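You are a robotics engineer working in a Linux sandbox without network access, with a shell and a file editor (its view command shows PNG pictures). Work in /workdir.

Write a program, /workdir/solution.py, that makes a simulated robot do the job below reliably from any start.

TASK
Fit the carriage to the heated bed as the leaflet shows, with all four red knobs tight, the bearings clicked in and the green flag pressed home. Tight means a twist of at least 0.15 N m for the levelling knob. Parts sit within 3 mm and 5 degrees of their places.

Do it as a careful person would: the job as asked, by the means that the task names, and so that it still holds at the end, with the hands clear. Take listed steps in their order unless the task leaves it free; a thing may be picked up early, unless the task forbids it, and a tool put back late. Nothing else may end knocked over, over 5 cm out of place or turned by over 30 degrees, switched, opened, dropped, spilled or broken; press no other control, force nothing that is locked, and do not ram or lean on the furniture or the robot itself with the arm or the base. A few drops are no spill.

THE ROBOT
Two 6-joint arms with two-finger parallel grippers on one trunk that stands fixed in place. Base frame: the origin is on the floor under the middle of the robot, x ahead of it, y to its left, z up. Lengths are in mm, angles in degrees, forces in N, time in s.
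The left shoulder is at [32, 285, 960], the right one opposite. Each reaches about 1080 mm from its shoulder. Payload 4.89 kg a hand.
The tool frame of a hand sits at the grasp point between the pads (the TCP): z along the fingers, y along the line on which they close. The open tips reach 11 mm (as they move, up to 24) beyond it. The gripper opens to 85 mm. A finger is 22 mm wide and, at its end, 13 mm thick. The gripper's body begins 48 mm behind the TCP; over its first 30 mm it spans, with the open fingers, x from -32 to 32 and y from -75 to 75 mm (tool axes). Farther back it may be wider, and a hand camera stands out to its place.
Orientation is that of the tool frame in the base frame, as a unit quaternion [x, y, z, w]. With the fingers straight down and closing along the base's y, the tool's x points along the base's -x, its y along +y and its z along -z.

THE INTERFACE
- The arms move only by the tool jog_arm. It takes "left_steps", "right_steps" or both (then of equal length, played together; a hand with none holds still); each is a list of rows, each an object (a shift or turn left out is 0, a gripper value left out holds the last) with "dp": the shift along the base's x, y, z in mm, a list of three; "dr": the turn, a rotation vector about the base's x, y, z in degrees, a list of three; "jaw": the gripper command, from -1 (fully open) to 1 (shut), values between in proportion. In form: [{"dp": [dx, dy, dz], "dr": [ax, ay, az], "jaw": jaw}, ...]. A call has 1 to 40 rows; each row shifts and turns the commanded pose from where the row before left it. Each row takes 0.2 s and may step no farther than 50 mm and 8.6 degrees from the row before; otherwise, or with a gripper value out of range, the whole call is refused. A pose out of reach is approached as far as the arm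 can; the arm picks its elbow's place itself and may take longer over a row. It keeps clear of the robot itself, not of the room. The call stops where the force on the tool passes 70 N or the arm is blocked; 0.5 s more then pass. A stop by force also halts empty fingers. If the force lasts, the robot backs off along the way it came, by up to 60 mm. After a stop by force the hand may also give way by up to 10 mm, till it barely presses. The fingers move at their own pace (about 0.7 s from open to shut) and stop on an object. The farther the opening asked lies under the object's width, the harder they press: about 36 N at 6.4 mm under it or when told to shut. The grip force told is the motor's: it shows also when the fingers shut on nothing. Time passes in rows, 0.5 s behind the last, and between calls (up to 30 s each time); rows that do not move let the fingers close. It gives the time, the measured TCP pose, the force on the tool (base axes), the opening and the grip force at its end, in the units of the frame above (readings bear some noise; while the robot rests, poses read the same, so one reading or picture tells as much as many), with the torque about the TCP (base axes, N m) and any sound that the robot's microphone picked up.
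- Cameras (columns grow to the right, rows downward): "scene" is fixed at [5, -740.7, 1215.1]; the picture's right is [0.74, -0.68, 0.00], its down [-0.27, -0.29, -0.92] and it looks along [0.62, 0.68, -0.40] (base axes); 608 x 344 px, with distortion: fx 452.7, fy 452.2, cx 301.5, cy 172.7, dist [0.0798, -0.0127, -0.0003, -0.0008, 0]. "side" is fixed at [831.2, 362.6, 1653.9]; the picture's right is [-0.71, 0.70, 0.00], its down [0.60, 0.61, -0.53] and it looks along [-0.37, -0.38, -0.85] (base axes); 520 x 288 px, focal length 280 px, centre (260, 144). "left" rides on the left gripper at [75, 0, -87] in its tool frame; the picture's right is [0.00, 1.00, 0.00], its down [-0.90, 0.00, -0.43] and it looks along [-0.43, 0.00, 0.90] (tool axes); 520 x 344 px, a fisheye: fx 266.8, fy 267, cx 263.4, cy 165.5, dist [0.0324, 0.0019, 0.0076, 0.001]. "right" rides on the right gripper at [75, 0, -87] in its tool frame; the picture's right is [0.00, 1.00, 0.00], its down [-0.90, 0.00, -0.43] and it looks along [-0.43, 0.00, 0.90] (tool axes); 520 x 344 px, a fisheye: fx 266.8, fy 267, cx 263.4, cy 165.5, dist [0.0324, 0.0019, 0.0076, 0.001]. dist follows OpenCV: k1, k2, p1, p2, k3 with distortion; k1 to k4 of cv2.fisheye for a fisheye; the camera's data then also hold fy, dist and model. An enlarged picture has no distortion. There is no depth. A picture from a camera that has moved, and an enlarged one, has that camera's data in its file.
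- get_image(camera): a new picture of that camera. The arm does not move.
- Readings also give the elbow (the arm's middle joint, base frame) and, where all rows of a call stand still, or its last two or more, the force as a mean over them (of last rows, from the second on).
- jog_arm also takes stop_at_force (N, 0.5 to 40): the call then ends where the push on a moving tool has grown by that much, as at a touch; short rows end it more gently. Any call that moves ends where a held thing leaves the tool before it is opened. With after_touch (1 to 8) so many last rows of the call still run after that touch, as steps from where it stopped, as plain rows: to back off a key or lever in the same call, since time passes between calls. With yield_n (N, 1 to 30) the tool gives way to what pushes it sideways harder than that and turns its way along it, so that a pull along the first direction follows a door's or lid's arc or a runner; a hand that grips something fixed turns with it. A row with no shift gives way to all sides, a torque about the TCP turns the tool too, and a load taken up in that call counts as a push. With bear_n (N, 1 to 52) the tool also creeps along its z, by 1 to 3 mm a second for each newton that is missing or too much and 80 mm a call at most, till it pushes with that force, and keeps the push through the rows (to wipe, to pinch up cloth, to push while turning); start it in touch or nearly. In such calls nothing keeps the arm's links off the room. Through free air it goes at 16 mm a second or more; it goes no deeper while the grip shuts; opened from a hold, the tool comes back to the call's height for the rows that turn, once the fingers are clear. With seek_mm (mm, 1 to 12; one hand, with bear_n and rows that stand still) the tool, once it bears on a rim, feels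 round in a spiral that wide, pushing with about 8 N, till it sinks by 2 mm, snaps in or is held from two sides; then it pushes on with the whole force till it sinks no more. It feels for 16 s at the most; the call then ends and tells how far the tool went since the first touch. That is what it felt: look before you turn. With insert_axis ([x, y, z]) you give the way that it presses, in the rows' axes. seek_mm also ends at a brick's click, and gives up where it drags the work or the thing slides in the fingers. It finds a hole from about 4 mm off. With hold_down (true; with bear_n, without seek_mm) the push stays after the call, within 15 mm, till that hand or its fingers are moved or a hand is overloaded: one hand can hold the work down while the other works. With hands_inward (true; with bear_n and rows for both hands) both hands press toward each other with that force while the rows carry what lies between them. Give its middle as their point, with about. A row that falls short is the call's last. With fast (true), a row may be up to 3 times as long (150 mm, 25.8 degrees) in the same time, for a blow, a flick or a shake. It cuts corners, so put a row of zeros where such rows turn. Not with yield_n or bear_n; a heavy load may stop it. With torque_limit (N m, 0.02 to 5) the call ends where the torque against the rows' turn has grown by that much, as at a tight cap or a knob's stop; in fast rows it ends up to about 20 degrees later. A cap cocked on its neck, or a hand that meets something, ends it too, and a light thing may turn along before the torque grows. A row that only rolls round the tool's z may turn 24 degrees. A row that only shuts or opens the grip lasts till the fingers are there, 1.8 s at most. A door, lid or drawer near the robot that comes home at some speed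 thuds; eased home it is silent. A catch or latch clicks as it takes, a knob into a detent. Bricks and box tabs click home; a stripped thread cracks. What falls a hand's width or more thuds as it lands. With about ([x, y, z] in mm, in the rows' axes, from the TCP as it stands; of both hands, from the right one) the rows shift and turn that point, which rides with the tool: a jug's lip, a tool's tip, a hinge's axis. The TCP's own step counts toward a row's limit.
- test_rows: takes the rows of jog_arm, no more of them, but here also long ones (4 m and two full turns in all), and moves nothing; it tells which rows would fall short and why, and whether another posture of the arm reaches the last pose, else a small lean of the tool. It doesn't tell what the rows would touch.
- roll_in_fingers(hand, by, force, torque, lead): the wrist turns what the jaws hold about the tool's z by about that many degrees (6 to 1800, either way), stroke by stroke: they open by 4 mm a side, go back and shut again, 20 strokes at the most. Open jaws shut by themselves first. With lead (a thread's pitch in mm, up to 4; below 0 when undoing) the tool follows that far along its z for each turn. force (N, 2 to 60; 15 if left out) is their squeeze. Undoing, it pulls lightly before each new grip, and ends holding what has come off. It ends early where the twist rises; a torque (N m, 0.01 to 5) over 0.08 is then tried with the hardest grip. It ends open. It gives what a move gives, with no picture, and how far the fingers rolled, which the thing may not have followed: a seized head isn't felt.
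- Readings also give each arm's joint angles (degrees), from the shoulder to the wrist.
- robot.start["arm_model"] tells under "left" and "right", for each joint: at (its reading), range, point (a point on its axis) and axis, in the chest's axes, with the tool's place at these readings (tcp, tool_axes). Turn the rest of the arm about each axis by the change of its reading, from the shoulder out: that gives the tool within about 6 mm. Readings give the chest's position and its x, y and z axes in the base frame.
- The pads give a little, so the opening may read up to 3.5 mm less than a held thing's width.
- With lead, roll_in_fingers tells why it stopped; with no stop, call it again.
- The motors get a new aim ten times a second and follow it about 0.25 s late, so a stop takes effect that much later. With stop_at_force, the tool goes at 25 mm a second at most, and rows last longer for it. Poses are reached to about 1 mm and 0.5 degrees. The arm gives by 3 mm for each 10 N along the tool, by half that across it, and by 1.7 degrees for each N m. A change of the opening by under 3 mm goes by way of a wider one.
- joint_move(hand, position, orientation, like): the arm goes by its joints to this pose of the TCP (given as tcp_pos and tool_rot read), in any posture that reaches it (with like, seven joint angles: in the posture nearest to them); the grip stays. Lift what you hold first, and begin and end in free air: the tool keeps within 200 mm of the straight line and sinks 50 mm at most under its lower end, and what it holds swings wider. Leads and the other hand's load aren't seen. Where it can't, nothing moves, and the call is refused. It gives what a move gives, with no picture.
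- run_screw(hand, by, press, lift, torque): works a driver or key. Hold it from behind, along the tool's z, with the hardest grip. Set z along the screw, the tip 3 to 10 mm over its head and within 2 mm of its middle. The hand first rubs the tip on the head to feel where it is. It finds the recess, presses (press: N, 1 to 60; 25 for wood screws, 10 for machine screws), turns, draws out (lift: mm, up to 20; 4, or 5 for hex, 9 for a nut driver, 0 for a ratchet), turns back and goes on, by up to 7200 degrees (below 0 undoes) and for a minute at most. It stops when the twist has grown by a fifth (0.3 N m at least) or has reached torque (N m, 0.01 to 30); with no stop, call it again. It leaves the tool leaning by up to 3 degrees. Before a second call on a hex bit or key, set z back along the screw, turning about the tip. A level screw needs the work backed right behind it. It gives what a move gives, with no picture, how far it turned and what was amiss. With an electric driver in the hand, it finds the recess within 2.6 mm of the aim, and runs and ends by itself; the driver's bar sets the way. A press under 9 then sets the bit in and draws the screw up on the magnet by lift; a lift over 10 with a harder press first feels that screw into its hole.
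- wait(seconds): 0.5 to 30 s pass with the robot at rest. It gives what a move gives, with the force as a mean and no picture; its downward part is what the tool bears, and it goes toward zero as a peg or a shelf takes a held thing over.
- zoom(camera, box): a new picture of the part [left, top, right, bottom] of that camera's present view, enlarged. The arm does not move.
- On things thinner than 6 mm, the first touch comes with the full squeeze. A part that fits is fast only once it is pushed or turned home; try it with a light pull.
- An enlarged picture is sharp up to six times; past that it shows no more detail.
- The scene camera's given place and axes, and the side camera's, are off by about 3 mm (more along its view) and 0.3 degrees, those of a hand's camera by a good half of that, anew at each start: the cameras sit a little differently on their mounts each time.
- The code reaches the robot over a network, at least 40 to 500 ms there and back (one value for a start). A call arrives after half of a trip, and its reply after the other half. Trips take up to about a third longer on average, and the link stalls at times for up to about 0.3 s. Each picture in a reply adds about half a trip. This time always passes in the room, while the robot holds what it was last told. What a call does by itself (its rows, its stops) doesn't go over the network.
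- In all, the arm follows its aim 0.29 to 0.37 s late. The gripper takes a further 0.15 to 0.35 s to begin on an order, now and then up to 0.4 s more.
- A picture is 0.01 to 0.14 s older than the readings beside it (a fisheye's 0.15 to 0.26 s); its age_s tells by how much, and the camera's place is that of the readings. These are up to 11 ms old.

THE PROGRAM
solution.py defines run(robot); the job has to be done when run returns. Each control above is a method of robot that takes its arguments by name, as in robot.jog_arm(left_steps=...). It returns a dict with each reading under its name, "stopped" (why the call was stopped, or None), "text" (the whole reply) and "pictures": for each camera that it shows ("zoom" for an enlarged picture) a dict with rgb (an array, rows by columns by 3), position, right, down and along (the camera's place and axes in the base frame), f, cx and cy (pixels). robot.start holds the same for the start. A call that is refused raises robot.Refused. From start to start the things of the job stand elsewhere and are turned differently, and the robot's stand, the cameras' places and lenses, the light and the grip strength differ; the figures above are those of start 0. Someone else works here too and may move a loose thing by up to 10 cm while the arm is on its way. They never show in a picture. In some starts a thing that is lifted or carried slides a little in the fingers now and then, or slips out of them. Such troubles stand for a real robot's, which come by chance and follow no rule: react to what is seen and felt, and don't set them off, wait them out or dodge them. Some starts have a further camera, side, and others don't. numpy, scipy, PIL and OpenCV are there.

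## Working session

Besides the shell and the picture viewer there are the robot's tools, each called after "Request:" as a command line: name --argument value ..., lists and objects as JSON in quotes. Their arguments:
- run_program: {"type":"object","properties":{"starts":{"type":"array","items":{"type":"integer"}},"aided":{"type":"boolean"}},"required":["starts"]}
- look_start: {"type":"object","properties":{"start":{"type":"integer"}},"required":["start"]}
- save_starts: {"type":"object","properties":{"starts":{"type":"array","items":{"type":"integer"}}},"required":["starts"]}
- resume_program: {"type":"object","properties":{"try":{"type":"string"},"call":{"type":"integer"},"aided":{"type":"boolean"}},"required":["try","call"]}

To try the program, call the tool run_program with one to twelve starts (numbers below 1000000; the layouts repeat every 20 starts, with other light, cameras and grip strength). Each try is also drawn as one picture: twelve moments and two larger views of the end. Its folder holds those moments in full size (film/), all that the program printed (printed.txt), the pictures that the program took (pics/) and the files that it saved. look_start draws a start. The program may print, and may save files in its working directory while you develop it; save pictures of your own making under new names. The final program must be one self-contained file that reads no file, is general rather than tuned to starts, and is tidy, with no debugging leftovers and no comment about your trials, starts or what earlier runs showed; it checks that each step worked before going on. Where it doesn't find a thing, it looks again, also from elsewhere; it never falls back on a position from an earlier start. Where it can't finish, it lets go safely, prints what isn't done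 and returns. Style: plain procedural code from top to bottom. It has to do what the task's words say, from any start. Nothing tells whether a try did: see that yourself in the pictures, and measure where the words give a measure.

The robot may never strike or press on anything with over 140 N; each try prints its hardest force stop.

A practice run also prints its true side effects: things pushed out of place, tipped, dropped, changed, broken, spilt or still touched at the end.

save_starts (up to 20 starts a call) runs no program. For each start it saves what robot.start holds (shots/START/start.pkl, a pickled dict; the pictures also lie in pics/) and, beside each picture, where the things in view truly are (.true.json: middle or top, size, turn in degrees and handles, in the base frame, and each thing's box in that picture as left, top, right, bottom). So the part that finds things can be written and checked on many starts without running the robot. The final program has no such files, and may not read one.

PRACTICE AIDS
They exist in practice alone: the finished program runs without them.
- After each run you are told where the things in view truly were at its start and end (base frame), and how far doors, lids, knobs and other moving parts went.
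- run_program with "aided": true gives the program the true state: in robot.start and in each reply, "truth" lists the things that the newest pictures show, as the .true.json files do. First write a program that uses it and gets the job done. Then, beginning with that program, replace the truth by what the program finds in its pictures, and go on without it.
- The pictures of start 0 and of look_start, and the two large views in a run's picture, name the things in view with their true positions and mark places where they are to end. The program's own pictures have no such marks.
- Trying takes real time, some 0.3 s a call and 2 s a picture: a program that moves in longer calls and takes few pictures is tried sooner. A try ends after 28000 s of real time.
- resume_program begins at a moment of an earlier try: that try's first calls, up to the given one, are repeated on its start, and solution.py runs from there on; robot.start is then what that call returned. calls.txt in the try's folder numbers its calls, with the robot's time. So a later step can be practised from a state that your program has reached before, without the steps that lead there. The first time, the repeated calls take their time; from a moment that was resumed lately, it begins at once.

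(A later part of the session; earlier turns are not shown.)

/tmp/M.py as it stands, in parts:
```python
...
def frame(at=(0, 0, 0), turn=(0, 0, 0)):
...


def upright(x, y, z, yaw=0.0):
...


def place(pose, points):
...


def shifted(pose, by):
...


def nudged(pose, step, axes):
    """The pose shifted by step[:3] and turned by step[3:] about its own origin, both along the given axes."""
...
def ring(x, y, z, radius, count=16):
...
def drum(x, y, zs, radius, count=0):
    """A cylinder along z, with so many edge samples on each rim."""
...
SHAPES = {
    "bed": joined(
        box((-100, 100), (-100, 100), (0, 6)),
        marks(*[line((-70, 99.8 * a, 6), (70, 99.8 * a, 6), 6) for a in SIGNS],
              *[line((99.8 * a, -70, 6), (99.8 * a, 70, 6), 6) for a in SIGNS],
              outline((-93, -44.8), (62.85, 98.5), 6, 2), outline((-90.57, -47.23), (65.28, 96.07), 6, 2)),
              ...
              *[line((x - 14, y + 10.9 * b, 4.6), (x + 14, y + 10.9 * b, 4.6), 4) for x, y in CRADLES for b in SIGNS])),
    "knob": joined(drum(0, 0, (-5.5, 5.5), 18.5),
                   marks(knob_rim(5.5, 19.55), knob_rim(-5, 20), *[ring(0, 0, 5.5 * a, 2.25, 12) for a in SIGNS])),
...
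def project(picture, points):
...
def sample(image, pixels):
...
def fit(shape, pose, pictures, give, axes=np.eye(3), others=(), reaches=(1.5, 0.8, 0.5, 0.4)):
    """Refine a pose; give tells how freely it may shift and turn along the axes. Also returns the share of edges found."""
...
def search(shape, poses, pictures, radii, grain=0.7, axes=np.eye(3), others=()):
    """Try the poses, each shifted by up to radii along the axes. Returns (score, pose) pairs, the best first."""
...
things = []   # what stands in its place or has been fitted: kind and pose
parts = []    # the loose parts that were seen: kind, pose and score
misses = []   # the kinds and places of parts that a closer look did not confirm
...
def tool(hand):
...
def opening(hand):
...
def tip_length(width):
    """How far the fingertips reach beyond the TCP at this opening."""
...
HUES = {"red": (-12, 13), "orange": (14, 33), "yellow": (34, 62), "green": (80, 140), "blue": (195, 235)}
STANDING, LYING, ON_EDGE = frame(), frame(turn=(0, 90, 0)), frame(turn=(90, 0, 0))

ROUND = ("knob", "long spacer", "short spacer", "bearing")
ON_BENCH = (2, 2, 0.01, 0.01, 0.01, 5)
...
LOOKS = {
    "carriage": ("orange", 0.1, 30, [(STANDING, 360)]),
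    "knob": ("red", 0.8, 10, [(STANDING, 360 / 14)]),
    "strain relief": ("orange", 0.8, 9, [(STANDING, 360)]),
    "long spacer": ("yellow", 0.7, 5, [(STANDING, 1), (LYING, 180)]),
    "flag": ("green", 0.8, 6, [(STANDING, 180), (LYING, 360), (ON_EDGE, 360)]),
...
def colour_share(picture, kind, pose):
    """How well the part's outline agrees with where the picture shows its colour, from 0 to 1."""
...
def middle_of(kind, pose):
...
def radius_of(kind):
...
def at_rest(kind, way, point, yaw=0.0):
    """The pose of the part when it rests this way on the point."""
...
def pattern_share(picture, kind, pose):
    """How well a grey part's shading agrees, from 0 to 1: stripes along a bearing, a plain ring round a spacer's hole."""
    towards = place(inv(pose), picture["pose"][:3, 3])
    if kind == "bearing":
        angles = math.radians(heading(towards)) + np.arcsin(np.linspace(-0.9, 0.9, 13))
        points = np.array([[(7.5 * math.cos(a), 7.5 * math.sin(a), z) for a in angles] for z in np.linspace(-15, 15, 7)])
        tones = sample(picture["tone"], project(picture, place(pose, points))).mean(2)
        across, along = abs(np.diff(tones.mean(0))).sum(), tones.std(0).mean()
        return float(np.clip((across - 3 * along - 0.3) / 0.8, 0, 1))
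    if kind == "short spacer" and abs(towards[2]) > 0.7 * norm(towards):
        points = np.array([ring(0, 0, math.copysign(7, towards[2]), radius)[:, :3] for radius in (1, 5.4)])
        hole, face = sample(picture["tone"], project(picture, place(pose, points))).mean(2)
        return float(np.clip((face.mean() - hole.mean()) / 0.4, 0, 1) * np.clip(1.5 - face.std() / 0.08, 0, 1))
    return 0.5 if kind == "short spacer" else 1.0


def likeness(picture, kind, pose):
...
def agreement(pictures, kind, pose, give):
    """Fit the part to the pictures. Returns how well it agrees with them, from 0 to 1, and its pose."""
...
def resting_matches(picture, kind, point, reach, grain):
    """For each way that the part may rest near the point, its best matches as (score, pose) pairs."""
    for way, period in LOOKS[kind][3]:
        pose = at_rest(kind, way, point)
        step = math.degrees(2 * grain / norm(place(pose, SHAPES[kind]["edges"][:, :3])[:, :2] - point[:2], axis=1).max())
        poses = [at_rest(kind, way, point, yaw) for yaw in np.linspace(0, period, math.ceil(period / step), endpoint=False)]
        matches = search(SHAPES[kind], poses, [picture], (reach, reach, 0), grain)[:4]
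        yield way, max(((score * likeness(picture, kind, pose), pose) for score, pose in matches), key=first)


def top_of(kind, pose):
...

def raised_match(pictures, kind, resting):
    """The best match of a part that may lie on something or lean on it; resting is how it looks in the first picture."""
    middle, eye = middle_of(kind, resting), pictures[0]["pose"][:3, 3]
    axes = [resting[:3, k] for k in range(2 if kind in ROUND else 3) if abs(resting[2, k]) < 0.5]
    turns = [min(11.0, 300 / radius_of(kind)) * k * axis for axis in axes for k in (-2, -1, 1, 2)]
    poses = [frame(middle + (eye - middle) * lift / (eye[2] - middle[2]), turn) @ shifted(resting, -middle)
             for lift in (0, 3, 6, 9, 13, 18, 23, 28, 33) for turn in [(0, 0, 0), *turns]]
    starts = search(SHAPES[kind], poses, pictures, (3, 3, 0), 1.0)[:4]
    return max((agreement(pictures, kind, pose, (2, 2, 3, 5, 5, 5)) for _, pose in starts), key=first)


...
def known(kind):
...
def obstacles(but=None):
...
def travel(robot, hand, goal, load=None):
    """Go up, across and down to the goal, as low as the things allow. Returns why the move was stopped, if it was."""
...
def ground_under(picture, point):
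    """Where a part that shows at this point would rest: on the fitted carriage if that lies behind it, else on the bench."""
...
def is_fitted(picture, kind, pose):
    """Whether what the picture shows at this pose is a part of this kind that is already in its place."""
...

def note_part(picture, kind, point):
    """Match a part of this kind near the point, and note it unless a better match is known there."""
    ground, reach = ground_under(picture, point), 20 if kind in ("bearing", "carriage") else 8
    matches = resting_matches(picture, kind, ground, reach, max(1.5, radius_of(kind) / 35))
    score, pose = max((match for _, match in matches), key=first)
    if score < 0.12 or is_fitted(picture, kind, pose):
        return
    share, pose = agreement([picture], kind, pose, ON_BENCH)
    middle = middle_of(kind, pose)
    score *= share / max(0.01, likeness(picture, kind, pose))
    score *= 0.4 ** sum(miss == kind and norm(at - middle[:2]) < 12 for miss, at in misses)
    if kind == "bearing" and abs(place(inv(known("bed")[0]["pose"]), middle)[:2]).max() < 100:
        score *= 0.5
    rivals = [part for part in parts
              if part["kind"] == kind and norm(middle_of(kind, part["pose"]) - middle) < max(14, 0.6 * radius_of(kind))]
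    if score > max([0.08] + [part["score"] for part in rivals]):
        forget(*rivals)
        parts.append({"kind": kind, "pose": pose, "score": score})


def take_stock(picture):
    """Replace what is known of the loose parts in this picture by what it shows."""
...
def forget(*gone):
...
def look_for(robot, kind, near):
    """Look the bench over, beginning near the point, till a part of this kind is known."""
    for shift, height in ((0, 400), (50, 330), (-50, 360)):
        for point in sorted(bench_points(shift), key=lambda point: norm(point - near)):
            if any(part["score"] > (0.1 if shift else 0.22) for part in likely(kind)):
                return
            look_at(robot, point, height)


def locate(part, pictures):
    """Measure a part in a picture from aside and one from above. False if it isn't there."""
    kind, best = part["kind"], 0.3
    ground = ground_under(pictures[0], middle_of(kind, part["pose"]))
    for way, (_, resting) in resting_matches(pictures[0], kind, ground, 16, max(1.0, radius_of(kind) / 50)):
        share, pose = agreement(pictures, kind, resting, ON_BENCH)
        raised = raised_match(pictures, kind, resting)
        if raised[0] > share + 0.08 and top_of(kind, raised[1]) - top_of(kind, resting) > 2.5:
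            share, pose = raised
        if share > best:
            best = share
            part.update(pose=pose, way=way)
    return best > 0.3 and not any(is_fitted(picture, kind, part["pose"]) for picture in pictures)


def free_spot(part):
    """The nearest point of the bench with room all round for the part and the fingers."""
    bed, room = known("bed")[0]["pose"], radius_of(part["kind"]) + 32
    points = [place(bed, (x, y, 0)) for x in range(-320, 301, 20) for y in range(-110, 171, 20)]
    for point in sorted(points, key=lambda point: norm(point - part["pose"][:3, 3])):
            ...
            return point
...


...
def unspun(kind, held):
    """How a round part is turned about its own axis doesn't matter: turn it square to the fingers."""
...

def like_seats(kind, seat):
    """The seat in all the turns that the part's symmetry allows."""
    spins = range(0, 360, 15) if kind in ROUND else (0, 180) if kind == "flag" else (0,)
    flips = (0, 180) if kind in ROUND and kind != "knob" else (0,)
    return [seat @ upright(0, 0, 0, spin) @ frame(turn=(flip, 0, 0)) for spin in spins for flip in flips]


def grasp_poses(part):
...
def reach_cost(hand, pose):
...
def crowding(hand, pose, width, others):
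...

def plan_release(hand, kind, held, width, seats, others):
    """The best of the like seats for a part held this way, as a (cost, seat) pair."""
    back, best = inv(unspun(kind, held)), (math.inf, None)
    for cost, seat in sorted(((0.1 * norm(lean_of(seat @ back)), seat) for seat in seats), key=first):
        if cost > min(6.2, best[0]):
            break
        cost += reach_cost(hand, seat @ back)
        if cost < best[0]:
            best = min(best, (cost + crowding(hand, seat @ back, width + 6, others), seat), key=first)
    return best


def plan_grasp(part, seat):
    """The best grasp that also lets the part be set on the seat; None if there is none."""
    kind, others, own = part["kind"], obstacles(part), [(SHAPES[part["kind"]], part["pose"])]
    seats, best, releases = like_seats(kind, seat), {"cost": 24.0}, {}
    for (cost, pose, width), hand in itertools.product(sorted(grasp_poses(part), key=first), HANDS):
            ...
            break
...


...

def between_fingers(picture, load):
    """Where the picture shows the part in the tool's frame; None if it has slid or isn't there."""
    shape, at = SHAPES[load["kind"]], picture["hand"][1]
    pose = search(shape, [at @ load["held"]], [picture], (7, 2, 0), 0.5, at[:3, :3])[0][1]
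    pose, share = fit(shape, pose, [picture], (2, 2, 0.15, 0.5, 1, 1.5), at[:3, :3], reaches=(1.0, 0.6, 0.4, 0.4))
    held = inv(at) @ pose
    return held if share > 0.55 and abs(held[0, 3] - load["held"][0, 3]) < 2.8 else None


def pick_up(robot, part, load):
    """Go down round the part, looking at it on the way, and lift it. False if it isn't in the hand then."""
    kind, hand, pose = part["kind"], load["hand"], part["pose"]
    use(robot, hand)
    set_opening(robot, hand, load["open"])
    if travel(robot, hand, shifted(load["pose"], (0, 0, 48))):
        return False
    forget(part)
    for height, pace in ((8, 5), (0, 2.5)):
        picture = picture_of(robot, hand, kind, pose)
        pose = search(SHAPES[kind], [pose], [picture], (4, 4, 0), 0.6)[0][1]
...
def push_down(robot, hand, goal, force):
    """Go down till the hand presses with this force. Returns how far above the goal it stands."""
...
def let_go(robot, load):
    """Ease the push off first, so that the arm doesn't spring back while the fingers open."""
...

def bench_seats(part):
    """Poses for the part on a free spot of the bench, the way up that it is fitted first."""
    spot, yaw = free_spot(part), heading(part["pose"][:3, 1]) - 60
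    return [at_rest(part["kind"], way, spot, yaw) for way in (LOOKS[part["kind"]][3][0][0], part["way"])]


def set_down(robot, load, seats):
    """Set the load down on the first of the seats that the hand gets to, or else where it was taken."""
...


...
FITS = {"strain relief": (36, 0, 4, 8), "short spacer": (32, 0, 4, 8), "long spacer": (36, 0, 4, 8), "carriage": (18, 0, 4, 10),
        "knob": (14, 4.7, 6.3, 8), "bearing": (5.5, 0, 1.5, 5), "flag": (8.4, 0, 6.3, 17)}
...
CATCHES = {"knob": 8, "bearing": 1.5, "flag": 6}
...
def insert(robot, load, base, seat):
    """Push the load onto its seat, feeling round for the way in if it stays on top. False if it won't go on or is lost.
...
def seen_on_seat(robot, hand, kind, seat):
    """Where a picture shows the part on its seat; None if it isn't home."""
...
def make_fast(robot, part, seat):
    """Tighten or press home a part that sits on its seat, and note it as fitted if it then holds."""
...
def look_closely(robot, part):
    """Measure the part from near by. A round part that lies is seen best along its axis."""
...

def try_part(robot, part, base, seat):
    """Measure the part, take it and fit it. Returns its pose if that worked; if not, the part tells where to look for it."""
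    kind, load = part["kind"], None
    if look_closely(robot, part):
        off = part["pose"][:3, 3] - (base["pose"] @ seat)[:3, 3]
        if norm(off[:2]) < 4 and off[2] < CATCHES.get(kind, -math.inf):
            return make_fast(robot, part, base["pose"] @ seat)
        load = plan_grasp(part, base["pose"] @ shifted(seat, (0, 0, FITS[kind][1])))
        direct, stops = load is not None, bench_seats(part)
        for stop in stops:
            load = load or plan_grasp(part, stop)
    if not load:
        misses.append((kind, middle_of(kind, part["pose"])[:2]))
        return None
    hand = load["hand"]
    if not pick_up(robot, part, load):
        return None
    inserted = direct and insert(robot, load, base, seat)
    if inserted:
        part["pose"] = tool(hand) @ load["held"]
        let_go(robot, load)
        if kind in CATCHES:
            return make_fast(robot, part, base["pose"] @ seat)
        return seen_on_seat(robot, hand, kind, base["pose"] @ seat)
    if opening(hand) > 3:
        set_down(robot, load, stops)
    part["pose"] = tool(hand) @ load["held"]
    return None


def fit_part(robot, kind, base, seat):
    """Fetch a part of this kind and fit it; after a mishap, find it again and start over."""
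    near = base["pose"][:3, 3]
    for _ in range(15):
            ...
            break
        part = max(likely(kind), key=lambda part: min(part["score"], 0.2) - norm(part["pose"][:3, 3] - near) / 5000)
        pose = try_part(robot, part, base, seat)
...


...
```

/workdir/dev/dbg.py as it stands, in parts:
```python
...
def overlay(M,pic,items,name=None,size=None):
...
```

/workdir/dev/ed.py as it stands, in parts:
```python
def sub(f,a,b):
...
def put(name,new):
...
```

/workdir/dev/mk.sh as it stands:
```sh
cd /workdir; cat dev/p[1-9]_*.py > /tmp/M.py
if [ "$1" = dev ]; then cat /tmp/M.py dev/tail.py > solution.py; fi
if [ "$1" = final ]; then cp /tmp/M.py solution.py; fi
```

View /tmp/a.png

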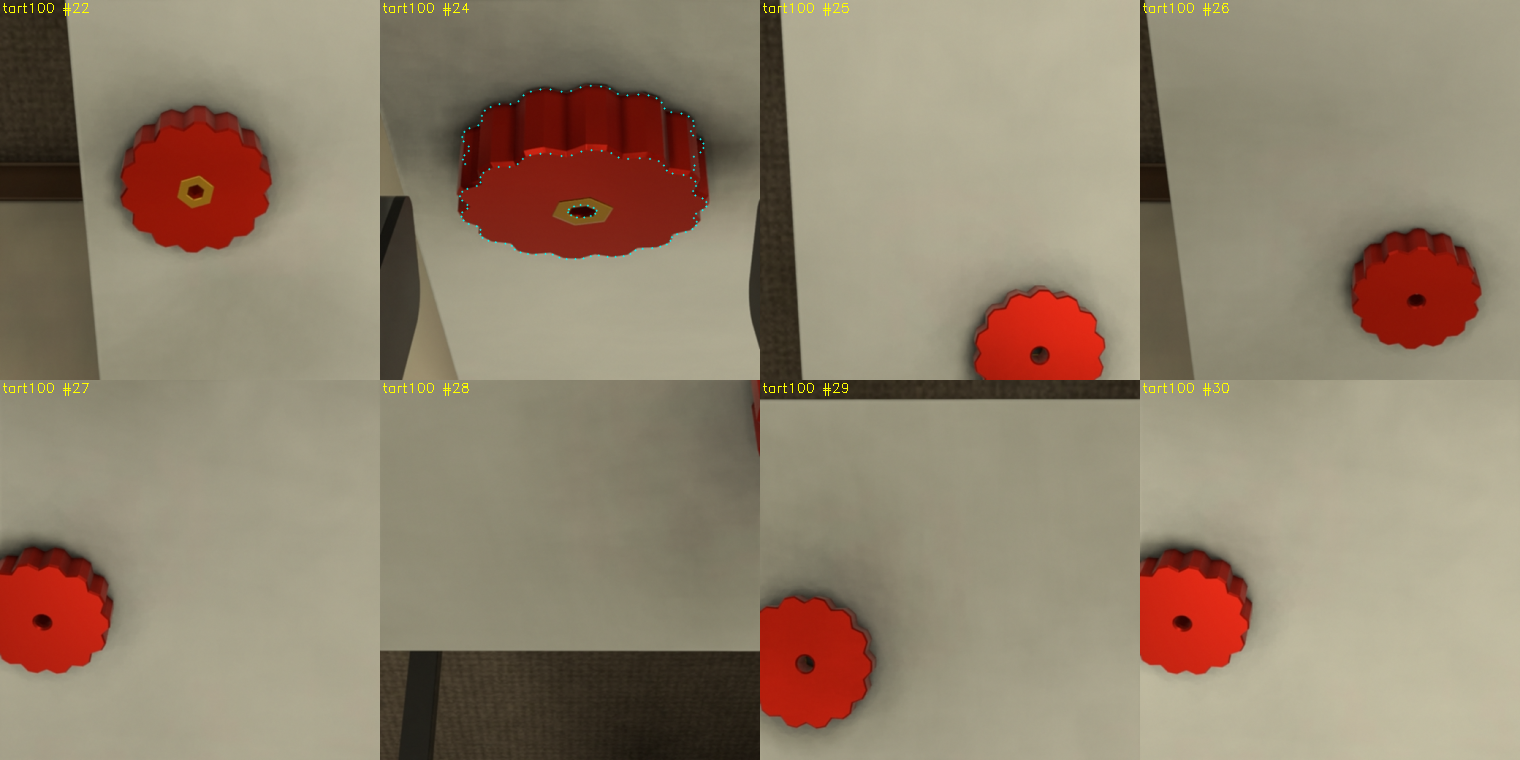

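```bash
cd /workdir
PYTHONPATH=dev python3 - <<'E'
from ed import *
sub(4,'STANDING, LYING, ON_EDGE = frame(), frame(turn=(0, 90, 0)), frame(turn=(90, 0, 0))',
 'STANDING, LYING, ON_EDGE, UPSIDE_DOWN = (frame(turn=turn) for turn in ((0, 0, 0), (0, 90, 0), (90, 0, 0), (180, 0, 0)))')
sub(4,'[(STANDING, 360 / 14)]','[(STANDING, 360 / 14), (LYING, 360), (UPSIDE_DOWN, 360 / 14)]')
sub(4,'''    """How well a grey part's shading agrees, from 0 to 1: stripes along a bearing, a plain ring round a spacer's hole."""
    towards = place(inv(pose), picture["pose"][:3, 3])
''','''    """How well the part's face agrees, from 0 to 1.

    A bearing shows stripes along its axis, a short spacer a plain ring round its hole, a knob a brass nut on top only.
    """
    towards = place(inv(pose), picture["pose"][:3, 3])
    if kind == "knob" and abs(towards[2]) > 0.25 * norm(towards):
        points = np.array([ring(0, 0, math.copysign(5.5, towards[2]), radius)[:, :3] for radius in (2, 3, 4, 5)])
        red, green, blue = sample(picture["rgb"], project(picture, place(pose, points))).T
        brass = ((green - blue) > 0.33 * red + 3).mean() > 0.08
        return 1.0 if brass == (towards[2] > 0) else 0.5
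''')
put('raised_match','''
def raised_match(pictures, kind, resting, steep=False):
    """The best match of a part that may lie on something or lean on it; resting is how it looks in the first picture."""
    middle, eye = middle_of(kind, resting), pictures[0]["pose"][:3, 3]
    axes = [resting[:3, k] for k in range(2 if kind in ROUND else 3) if abs(resting[2, k]) < 0.5]
    step = min(11.0, 300 / radius_of(kind))
    turns = [np.zeros(3)] + [step * k * axis for axis in axes for k in (-2, -1, 1, 2)]
    if steep:
        grid = itertools.product(np.arange(-3, 4) * 1.3 * step, repeat=len(axes))
        turns = [np.dot(tilts, axes) for tilts in grid if norm(tilts) < 4.2 * step]
    poses = [frame(middle + (eye - middle) * lift / (eye[2] - middle[2]), turn) @ shifted(resting, -middle)
             for lift in (0, 3, 6, 9, 13, 18, 23, 28, 33) for turn in turns]
    starts = search(SHAPES[kind], poses, pictures, (7, 7, 0) if steep else (3, 3, 0), 1.4 if steep else 1.0)[:4]
    if steep:
        nudges = [np.array([0, 0, *nudge]) for nudge in itertools.product((-2.5, 0, 2.5), *[(-0.6 * step, 0, 0.6 * step)] * 2, (-9, 0, 9))]
        starts = [search(SHAPES[kind], [nudged(pose, nudge, pose[:3, :3]) for nudge in nudges], pictures, (3, 3, 0), 1.0)[0]
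                  for _, pose in starts]
    return max((agreement(pictures, kind, pose, (2, 2, 3, 5, 5, 5)) for _, pose in starts), key=first)
''')
put('locate','''
def locate(part, pictures):
    """Measure a part in a picture from aside and one from above. False if it isn't there."""
    kind, matches = part["kind"], []
    ground = ground_under(pictures[0], middle_of(kind, part["pose"]))
    restings = [pose for score, pose in resting_matches(pictures[0], kind, ground, 16, max(1.0, radius_of(kind) / 50)) if score > 0.03]
    for resting in restings:
        flat, raised = agreement(pictures, kind, resting, ON_BENCH), raised_match(pictures, kind, resting)
        higher = top_of(kind, raised[1]) - top_of(kind, resting) > 2.5
        matches.append(raised if higher and raised[0] > flat[0] + 0.08 else flat)
    if all(share < 0.55 for share, _ in matches):
        steep = [raised_match(pictures, kind, resting, steep=True) for resting in restings]
        matches += [(share - 0.1, pose) for share, pose in steep]
    share, pose = max(matches, key=first, default=(0, None))
    if share < 0.3 or any(is_fitted(picture, kind, pose) for picture in pictures):
        return False
    part["pose"] = pose
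    return True
''')
sub(4,'''    """For each way that the part may rest near the point, its best matches as (score, pose) pairs."""''','''    """For each way that the part may rest near the point, its best match as a (score, pose) pair."""''')
sub(4,'yield way, max(','yield max(')
put('note_part','''
def note_part(picture, kind, point):
    """Match a part of this kind near the point, and note it unless a better match is known there."""
    ground, reach = ground_under(picture, point), 20 if kind in ("bearing", "carriage") else 8
    score, pose = max(resting_matches(picture, kind, ground, reach, max(1.5, radius_of(kind) / 35)), key=first)
    telltale = LOOKS[kind][0] in ("red", "yellow", "green")
    if score < (0.02 if telltale else 0.12) or is_fitted(picture, kind, pose):
        return
    share, pose = agreement([picture], kind, pose, ON_BENCH)
    middle = middle_of(kind, pose)
    score = max(score * share / max(0.01, likeness(picture, kind, pose)), 0.15 * telltale)
    score *= 0.4 ** sum(miss == kind and norm(at - middle[:2]) < 12 for miss, at in misses)
    if kind == "bearing" and abs(place(inv(known("bed")[0]["pose"]), middle)[:2]).max() < 100:
        score *= 0.5
    rivals = [part for part in parts
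              if part["kind"] == kind and norm(middle_of(kind, part["pose"]) - middle) < max(14, 0.6 * radius_of(kind))]
    if score > max([0.05] + [part["score"] for part in rivals]):
        forget(*rivals)
        parts.append({"kind": kind, "pose": pose, "score": score})
''')
sub(5,'(0.1 if shift else 0.22)','(0.1 if shift else 0.14)')
sub(5,'range(-110, 171, 20)','range(-70, 171, 20)')
sub(7,'min(part["score"], 0.2)','min(part["score"], 0.3)')
put('like_seats','''
def like_seats(kind, seat):
    """The seat in all the turns that the part's symmetry allows."""
    spins = range(0, 360, 15) if kind in ROUND else (0, 180) if kind == "flag" else (0,)
    flips = (0, 180) if kind in ROUND and kind != "knob" else (0,)
    return np.array([seat @ upright(0, 0, 0, spin) @ frame(turn=(flip, 0, 0)) for spin in spins for flip in flips])
''')
put('plan_release','''
def plan_release(hand, kind, held, width, seats, others):
    """The best of the seats for a part held this way, as a (cost, seat) pair."""
    goals, best = seats @ inv(unspun(kind, held)), (math.inf, None)
    costs = 0.1 * np.degrees(np.arccos(np.clip(-goals[:, 2, 2], -1, 1)))
    for k in costs.argsort():
        if costs[k] > min(6.2, best[0]):
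            break
        cost = costs[k] + reach_cost(hand, goals[k])
        if cost < best[0]:
            best = min(best, (cost + crowding(hand, goals[k], width + 6, others), seats[k]), key=first)
    return best
''')
sub(6,'''def plan_grasp(part, seat):
    """The best grasp that also lets the part be set on the seat; None if there is none."""''','''def plan_grasp(part, seats):
    """The best grasp that also lets the part be set on one of the seats; None if there is none."""''')
sub(6,'seats, best, releases = like_seats(kind, seat), {"cost": 24.0}, {}','best, releases = {"cost": 24.0}, {}')
put('bench_seats','''
def bench_seats(part):
    """For each way that the part may rest, beginning with the one in which it is fitted, its seats on a free spot."""
    kind, spot = part["kind"], free_spot(part)
    return [np.vstack([like_seats(kind, at_rest(kind, way, spot, yaw)) for yaw in range(0, int(max(30, period)), 30)])
            for way, period in LOOKS[kind][3]]
''')
put('set_down','''
def set_down(robot, part, load):
    """Set the load down on a free spot near by, or else where it was taken."""
    kind, hand, goal = load["kind"], load["hand"], load["home"]
    part["pose"] = tool(hand) @ load["held"]
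    for lift, seats in itertools.product((0, 7), bench_seats(part)):
        seat = plan_release(hand, kind, load["held"], load["width"], shifted(seats, (0, 0, lift)), obstacles())[1]
        if seat is not None:
            goal = shifted(seat, (0, 0, -lift)) @ inv(unspun(kind, load["held"]))
            break
    if not travel(robot, hand, shifted(goal, (0, 0, 20)), load):
        push_down(robot, hand, goal, 4)
    part["pose"] = tool(hand) @ load["held"]
    let_go(robot, load)
''')
put('between_fingers','''
def between_fingers(picture, load):
    """Where the picture shows the part in the tool's frame; None if it can't be made out.

    One picture can't tell a shift along the fingers from one across them: a large shift is taken for a slide downward.
    """
    shape, at = SHAPES[load["kind"]], picture["hand"][1]
    axes, pose, reaches = at[:3, :3], at @ load["held"], (1.0, 0.6, 0.4, 0.4)
    steady = search(shape, [pose], [picture], (7, 2, 0), 0.5, axes)[0][1]
    steady, share = fit(shape, steady, [picture], (2, 2, 0.15, 0.5, 1, 1.5), axes, reaches=reaches)
    if share > 0.6 and abs((steady - pose)[:3, 3] @ axes[:, 0]) < 2.8:
        return inv(at) @ steady
    pivot, slant = at @ frame((0, 0, tip_length(load["width"]) - 6)), min(4.0, 120 / radius_of(load["kind"]))
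    poses = [shifted(pivot @ frame(turn=(0, slant * k, 0)) @ inv(pivot) @ pose, (0, 0, -slide))
             for k in range(-5, 6) for slide in range(13)]
    slid, share = max((fit(shape, start, [picture], (0.3, 1, 2, 0.5, 4, 1.5), axes, reaches=reaches)
                       for _, start in search(shape, poses, [picture], (0, 2, 0), 0.7, axes)[:4]), key=lambda pair: pair[1])
    return inv(at) @ slid if share > 0.7 else None
''')
put('try_part','''
def try_part(robot, part, base, seat):
    """Measure the part, take it and fit it. Returns its pose if that worked; if not, the part tells where to look for it.

    A part that can't be taken in a way that suits its seat is moved to a free spot, and turned over as far as the hand can.
    """
    kind, load, direct = part["kind"], None, False
    if look_closely(robot, part):
        off = inv(base["pose"] @ seat) @ part["pose"]
        shift, aligned = (base["pose"] @ seat)[:3, :3] @ off[:3, 3], (abs(off[2, 2]) if kind == "bearing" else off[2, 2]) > 0.97
        if aligned and norm(shift[:2]) < 4 and shift[2] < CATCHES.get(kind, -math.inf):
            return make_fast(robot, part, base["pose"] @ seat)
        load = plan_grasp(part, like_seats(kind, base["pose"] @ shifted(seat, (0, 0, FITS[kind][1]))))
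        direct = load is not None
        for seats in [] if direct else bench_seats(part):
            load = load or plan_grasp(part, seats)
    if not load:
        misses.append((kind, middle_of(kind, part["pose"])[:2]))
        return None
    hand = load["hand"]
    if not pick_up(robot, part, load):
        return None
    inserted = direct and insert(robot, load, base, seat)
    part["pose"] = tool(hand) @ load["held"]
    if inserted:
        let_go(robot, load)
        if kind in CATCHES:
            return make_fast(robot, part, base["pose"] @ seat)
        return seen_on_seat(robot, hand, kind, base["pose"] @ seat)
    if opening(hand) > 3:
        set_down(robot, part, load)
    return None
''')
E
grep -n '"way"' dev/p*.py; sh dev/mk.sh; cat > /tmp/q.py <<'E'
import sys,numpy as np,cv2,pickle,time
sys.path[:0]=['/tmp','/workdir/dev']
import M,show
M.things[:]=pickle.load(open('/workdir/runs/023_start100/rec.pkl','rb'))['things']
for ns,at in (((22,21),(598,-298)),((26,25),(641,-255)),((30,29),(641,-255))):
    pics=[show.pic('023_start100',n)[0] for n in ns]
    part={'kind':'knob','pose':M.upright(*at,745.5)}; t=time.time()
    ok=M.locate(part,pics); print(ok,part['pose'][:3,3].round(1),part['pose'][:3,2].round(2),round(time.time()-t,1),M.agreement(pics,'knob',part['pose'],M.ON_BENCH)[0])
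for n in range(15,21):
    p=show.pic('023_start100',n)[0]; t=time.time(); M.take_stock(p); print(round(time.time()-t,1),end=' ')
for p in M.parts: print(p['kind'],round(p['score'],2),p['pose'][:3,3].round(),p['pose'][2,2].round(1))
E
python3 /tmp/q.py
```

```text
True [ 598.3 -297.5  745.9] [0. 0. 1.] 1.8 0.5465277777777777
True [ 641.7 -254.6  745.9] [-0. -0. -1.] 1.5 0.7845785844941606
True [ 642.  -254.4  745.9] [ 0. -0. -1.] 1.3 0.6218020260989011
5.9 4.5 3.8 2.8 2.7 1.7 carriage 0.64 [436. 270. 740.] 1.0
carriage 0.07 [591. 259. 740.] 1.0
strain relief 0.25 [408. 235. 740.] 1.0
strain relief 0.07 [439. 264. 740.] 1.0
strain relief 0.32 [435. 307. 740.] 1.0
strain relief 0.22 [460. 231. 740.] 1.0
flag 0.15 [523. 491. 740.] 1.0
short spacer 0.12 [284. 230. 748.] -0.0
short spacer 0.11 [285. 274. 748.] -0.0
short spacer 0.15 [370. 356. 748.] -0.0
short spacer 0.14 [356. 453. 748.] 0.0
short spacer 0.11 [373. 219. 748.] -0.0
short spacer 0.16 [383. 331. 748.] 0.0
short spacer 0.13 [407. 314. 748.] 0.0
short spacer 0.16 [443. 254. 748.] -0.0
short spacer 0.11 [440. 286. 748.] -0.0
short spacer 0.09 [472. 308. 748.] 0.0
strain relief 0.6 [566. 246. 740.] 1.0
short spacer 0.05 [489. 209. 748.] -0.0
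short spacer 0.2 [500. 321. 748.] 0.0
short spacer 0.1 [528. 342. 748.] 0.0
short spacer 0.07 [592. 235. 748.] -0.0
short spacer 0.18 [607. 264. 748.] -0.0
short spacer 0.1 [621. 214. 748.] 0.0
short spacer 0.18 [622. 250. 748.] -0.0
short spacer 0.21 [638. 211. 748.] -0.0
short spacer 0.2 [638. 251. 748.] -0.0
short spacer 0.22 [689. 297. 748.] 0.0
short spacer 0.2 [692. 282. 748.] 0.0
bearing 0.33 [692. 283. 748.] -0.0
flag 0.51 [624.  85. 740.] 1.0
short spacer 0.13 [618.  58. 748.] 0.0
short spacer 0.12 [622. 170. 748.] -0.0
short spacer 0.19 [621.   2. 748.] -0.0
short spacer 0.17 [624. 137. 748.] -0.0
short spacer 0.2 [638. 171. 748.] -0.0
short spacer 0.22 [639.  60. 748.] -0.0
short spacer 0.1 [627.  95. 748.] 0.0
short spacer 0.15 [639. -11. 748.] -0.0
short spacer 0.18 [639.   8. 748.] -0.0
short spacer 0.19 [673. -29. 748.] 0.0
short spacer 0.07 [749. -71. 748.] 0.0
bearing 0.35 [676. -14. 748.] -0.0
short spacer 0.05 [275.  32. 748.] -0.0
short spacer 0.13 [285. -73. 748.] -0.0
short spacer 0.12 [285. -42. 748.] -0.0
short spacer 0.11 [280.  54. 748.] -0.0
short spacer 0.16 [356. 195. 748.] -0.0
short spacer 0.13 [362. -57. 748.] 0.0
short spacer 0.07 [409. -66. 748.] -0.0
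short spacer 0.08 [434. -65. 748.] 0.0
short spacer 0.13 [434.  84. 748.] 0.0
short spacer 0.15 [446.  45. 748.] 0.0
short spacer 0.07 [449. -68. 748.] -0.0
short spacer 0.07 [466. -69. 748.] -0.0
short spacer 0.06 [482. -65. 748.] 0.0
short spacer 0.12 [500. 182. 748.] -0.0
short spacer 0.13 [531. -57. 748.] 0.0
short spacer 0.16 [536.  46. 748.] 0.0
knob 0.57 [ 384. -187.  746.] 1.0
knob 0.66 [ 403. -266.  746.] 1.0
knob 0.37 [ 492. -190.  746.] 1.0
long spacer 0.69 [ 333. -199.  749.] 1.0
long spacer 0.72 [ 423. -113.  749.] 1.0
long spacer 0.68 [ 477. -296.  749.] 1.0
short spacer 0.11 [ 285. -206.  748.] 0.0
short spacer 0.11 [ 285. -248.  748.] 0.0
short spacer 0.06 [ 289. -321.  748.] 0.0
bearing 0.07 [ 285. -311.  748.] -0.0
knob 0.54 [ 599. -298.  746.] 1.0
short spacer 0.07 [ 591. -323.  748.] -0.0
short spacer 0.22 [611. -99. 748.] 0.0
short spacer 0.1 [ 613. -319.  748.] -0.0
short spacer 0.24 [ 618. -125.  748.] -0.0
short spacer 0.57 [ 669. -126.  747.] 1.0
short spacer 0.08 [ 804. -220.  748.] 0.0
bearing 0.5 [ 614. -110.  748.] 0.0
bearing 0.08 [ 788. -212.  748.] -0.0
```

```bash
cd /workdir; cat > /tmp/q.py <<'E'
import sys,numpy as np,cv2,pickle,time
sys.path[:0]=['/tmp','/workdir/dev']
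import M,show,dbg
M.things[:]=pickle.load(open('/workdir/runs/023_start100/rec.pkl','rb'))['things']
ims=[]
for ns,at in (((22,21),(598,-298)),((26,25),(641,-255)),((30,29),(641,-255))):
    pics=[show.pic('023_start100',n)[0] for n in ns]
    part={'kind':'knob','pose':M.upright(*at,745.5)}; t=time.time()
    ok=M.locate(part,pics); T=part['pose']
    for p in pics:
        print(p['n'],round(M.fit(M.SHAPES['knob'],T,[p],(0.3, 0.3, 0.01, 0.01, 0.01, 0.01),reaches=(.6,.4))[1],2),round(M.colour_share(p,'knob',T),2),M.pattern_share(p,'knob',T))
        s=np.sign(T[2,2]); pts=np.array([M.ring(0,0,5.5*s,r)[:,:3] for r in (2,3,4,5)]); r,g,b=M.sample(p['rgb'],M.project(p,M.place(T,pts))).T
        print('    ',((g-b)/r).mean(0).round(2),((g-b)/r).max(0).round(2))
        c=M.project(p,T[:3,3]).astype(int); im=dbg.overlay(M,p,[('knob',T)]); im=np.pad(im,((200,200),(200,200),(0,0)))[c[1]+70:c[1]+330,c[0]+70:c[0]+330]; ims.append(cv2.resize(im,(500,500)))
cv2.imwrite('/tmp/a.png',np.hstack(ims[:3]))
E
python3 /tmp/q.py
```

```text
22 0.67 1.0 1.0
     [0.37 0.56 0.53 0.17] [0.47 0.58 0.58 0.41]
21 0.44 1.0 1.0
     [0.5  0.55 0.5  0.13] [0.63 0.56 0.56 0.35]
26 0.76 1.0 1.0
     [0.07 0.09 0.1  0.1 ] [0.09 0.09 0.1  0.11]
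25 0.83 1.0 1.0
     [0.13 0.09 0.09 0.09] [0.22 0.09 0.1  0.1 ]
30 0.84 1.0 1.0
     [0.08 0.09 0.09 0.09] [0.1  0.1  0.1  0.09]
29 0.76 1.0 1.0
     [0.15 0.09 0.1  0.1 ] [0.33 0.1  0.1  0.1 ]
```

View /tmp/a.png

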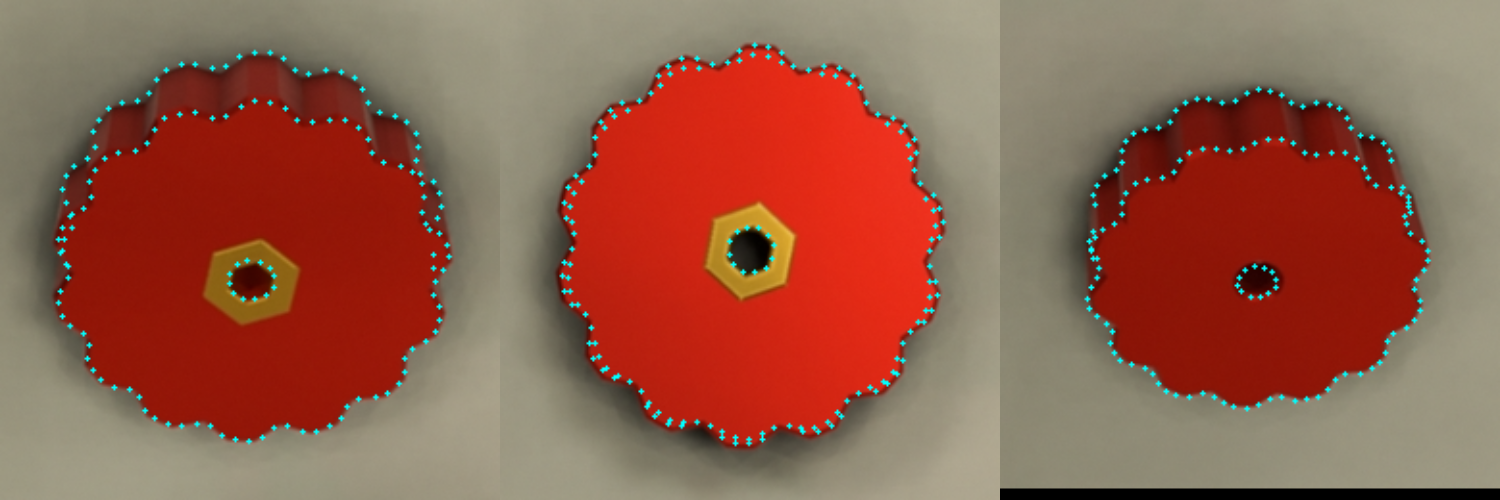

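```bash
cd /workdir; PYTHONPATH=dev python3 - <<'E'
from ed import *
sub(1,'drum(0, 0, (-5.5, 5.5), 18.5)','drum(0, 0, (-5, 5.5), 19.8)')
E
sh dev/mk.sh; python3 /tmp/q.py | grep -v '\['; timeout 500 python3 -u /tmp/l.py knob,flag | cut -c1-100 | awk '{printf "%s | ", $0; if (NR%2==0) print ""}'
```

```text
22 0.71 1.0 1.0
21 0.69 1.0 1.0
26 0.71 1.0 1.0
25 0.89 1.0 1.0
30 0.84 1.0 1.0
29 0.85 1.0 1.0
60:1 knob True [-0.3 -0.6  0.9] tilt   0.0 z 745.0 T 0  0.9s | 60:2 knob True [-0.5 -0.9  0.9] tilt   0.0 z 745.0 T 0  1.1s | 
60:5 flag True [-0.  -0.3  0.4] tilt   1.0 z 766.0 T 0  1.4s | 61:1 knob True [ 0.6 -0.4  1.4] tilt   0.0 z 745.0 T 0  1.0s | 
61:2 knob True [0.6 0.  1.4] tilt   0.0 z 745.0 T 0  1.0s | 61:5 flag True [ 1.1 -0.4  0.6] tilt   0.0 z 758.0 T 0  1.3s | 
62:1 knob True [0.5 1.  0.1] tilt   0.0 z 745.0 T 0  1.0s | 62:2 knob True [0.4 0.9 0.1] tilt   0.0 z 745.0 T 0  1.0s | 
62:5 flag True [ 0.3  0.3 -0.6] tilt   0.0 z 758.0 T 0  1.4s | 63:1 knob True [-1.1  0.4  0.8] tilt   0.0 z 745.0 T 0  1.0s | 
63:2 knob True [-0.  -0.1  0.8] tilt   0.0 z 745.0 T 0  1.0s | 63:5 flag False [-2.1 -0.2  0.1] tilt   0.0 z 758.0 T 0  0.1s | 
64:1 knob True [-0.1  0.5  1.2] tilt   0.0 z 745.0 T 0  1.0s | 64:2 knob True [-0.8  0.5  1.2] tilt   0.0 z 745.0 T 0  1.1s | 
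64:5 flag True [-0.6 -0.1  0.5] tilt   0.0 z 758.0 T 0  1.3s | 65:1 knob True [-0.4 -0.7  0.5] tilt   0.0 z 745.0 T 0  1.0s | 
65:2 knob True [-0.4 -1.1  0.5] tilt   0.0 z 745.0 T 0  1.0s | 65:5 flag True [-0.7 -0.2 -0.2] tilt   0.0 z 758.0 T 0  1.2s | 
66:1 knob True [ 0.4 -0.4  0.5] tilt   0.0 z 745.0 T 0  1.0s | 66:2 knob True [ 0.7 -0.6  0.5] tilt   0.0 z 745.0 T 0  1.2s | 
66:5 flag True [-0.5 -0.3 -0.3] tilt   0.0 z 758.0 T 0  1.4s | 67:1 knob True [-0.2  0.3  1. ] tilt   0.0 z 745.0 T 0  1.5s | 
67:2 knob True [-0.3  0.3  1. ] tilt   0.0 z 745.0 T 0  1.0s | 67:5 flag True [-0.4  0.7 -0.2] tilt   0.6 z 764.0 T 0  1.2s | 
68:1 knob True [0.1 0.  1. ] tilt   0.0 z 745.0 T 0  1.2s | 68:2 knob True [-0.2  0.7  1. ] tilt   0.0 z 745.0 T 0  1.1s | 
68:5 flag True [-0.1  0.2  0.3] tilt   0.0 z 758.0 T 0  1.5s | 69:1 knob True [-0.8  0.7  1. ] tilt   0.0 z 745.0 T 0  1.4s | 
69:2 knob True [-0.5  0.6  1. ] tilt   0.0 z 745.0 T 0  1.0s | 69:5 flag True [-0.5  1.1  0.2] tilt   0.0 z 758.0 T 0  1.3s | 
```

```bash
cd /workdir; ls; ls dev; wc -l dev/p*.py dev/tail.py; cat dev/mk.sh; nproc
```

```text
dev
pics
runs
shots
solution.py
start0
__pycache__
c0.npy
c1.npy
dbg.py
ed.py
lay.py
lib0.py
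m_locate.py
m_reach.py
m_survey.py
mdl.py
meas.py
mk.sh
mont.py
p1_geom.py
p2_fit.py
p3_robot.py
p4_find.py
p5_move.py
p6_grasp.py
p7_fit.py
show.py
st1.pkl
sum.py
t1.pkl
t2.pkl
tail.py
x1.py
x1h.py
x2.py
x3.py
x4.py
  184 dev/p1_geom.py
  162 dev/p2_fit.py
  211 dev/p3_robot.py
  144 dev/p4_find.py
  292 dev/p5_move.py
  201 dev/p6_grasp.py
  264 dev/p7_fit.py
   51 dev/tail.py
 1509 total
cd /workdir; cat dev/p[1-9]_*.py > /tmp/M.py
if [ "$1" = dev ]; then cat /tmp/M.py dev/tail.py > solution.py; fi
if [ "$1" = final ]; then cp /tmp/M.py solution.py; fi
2
```

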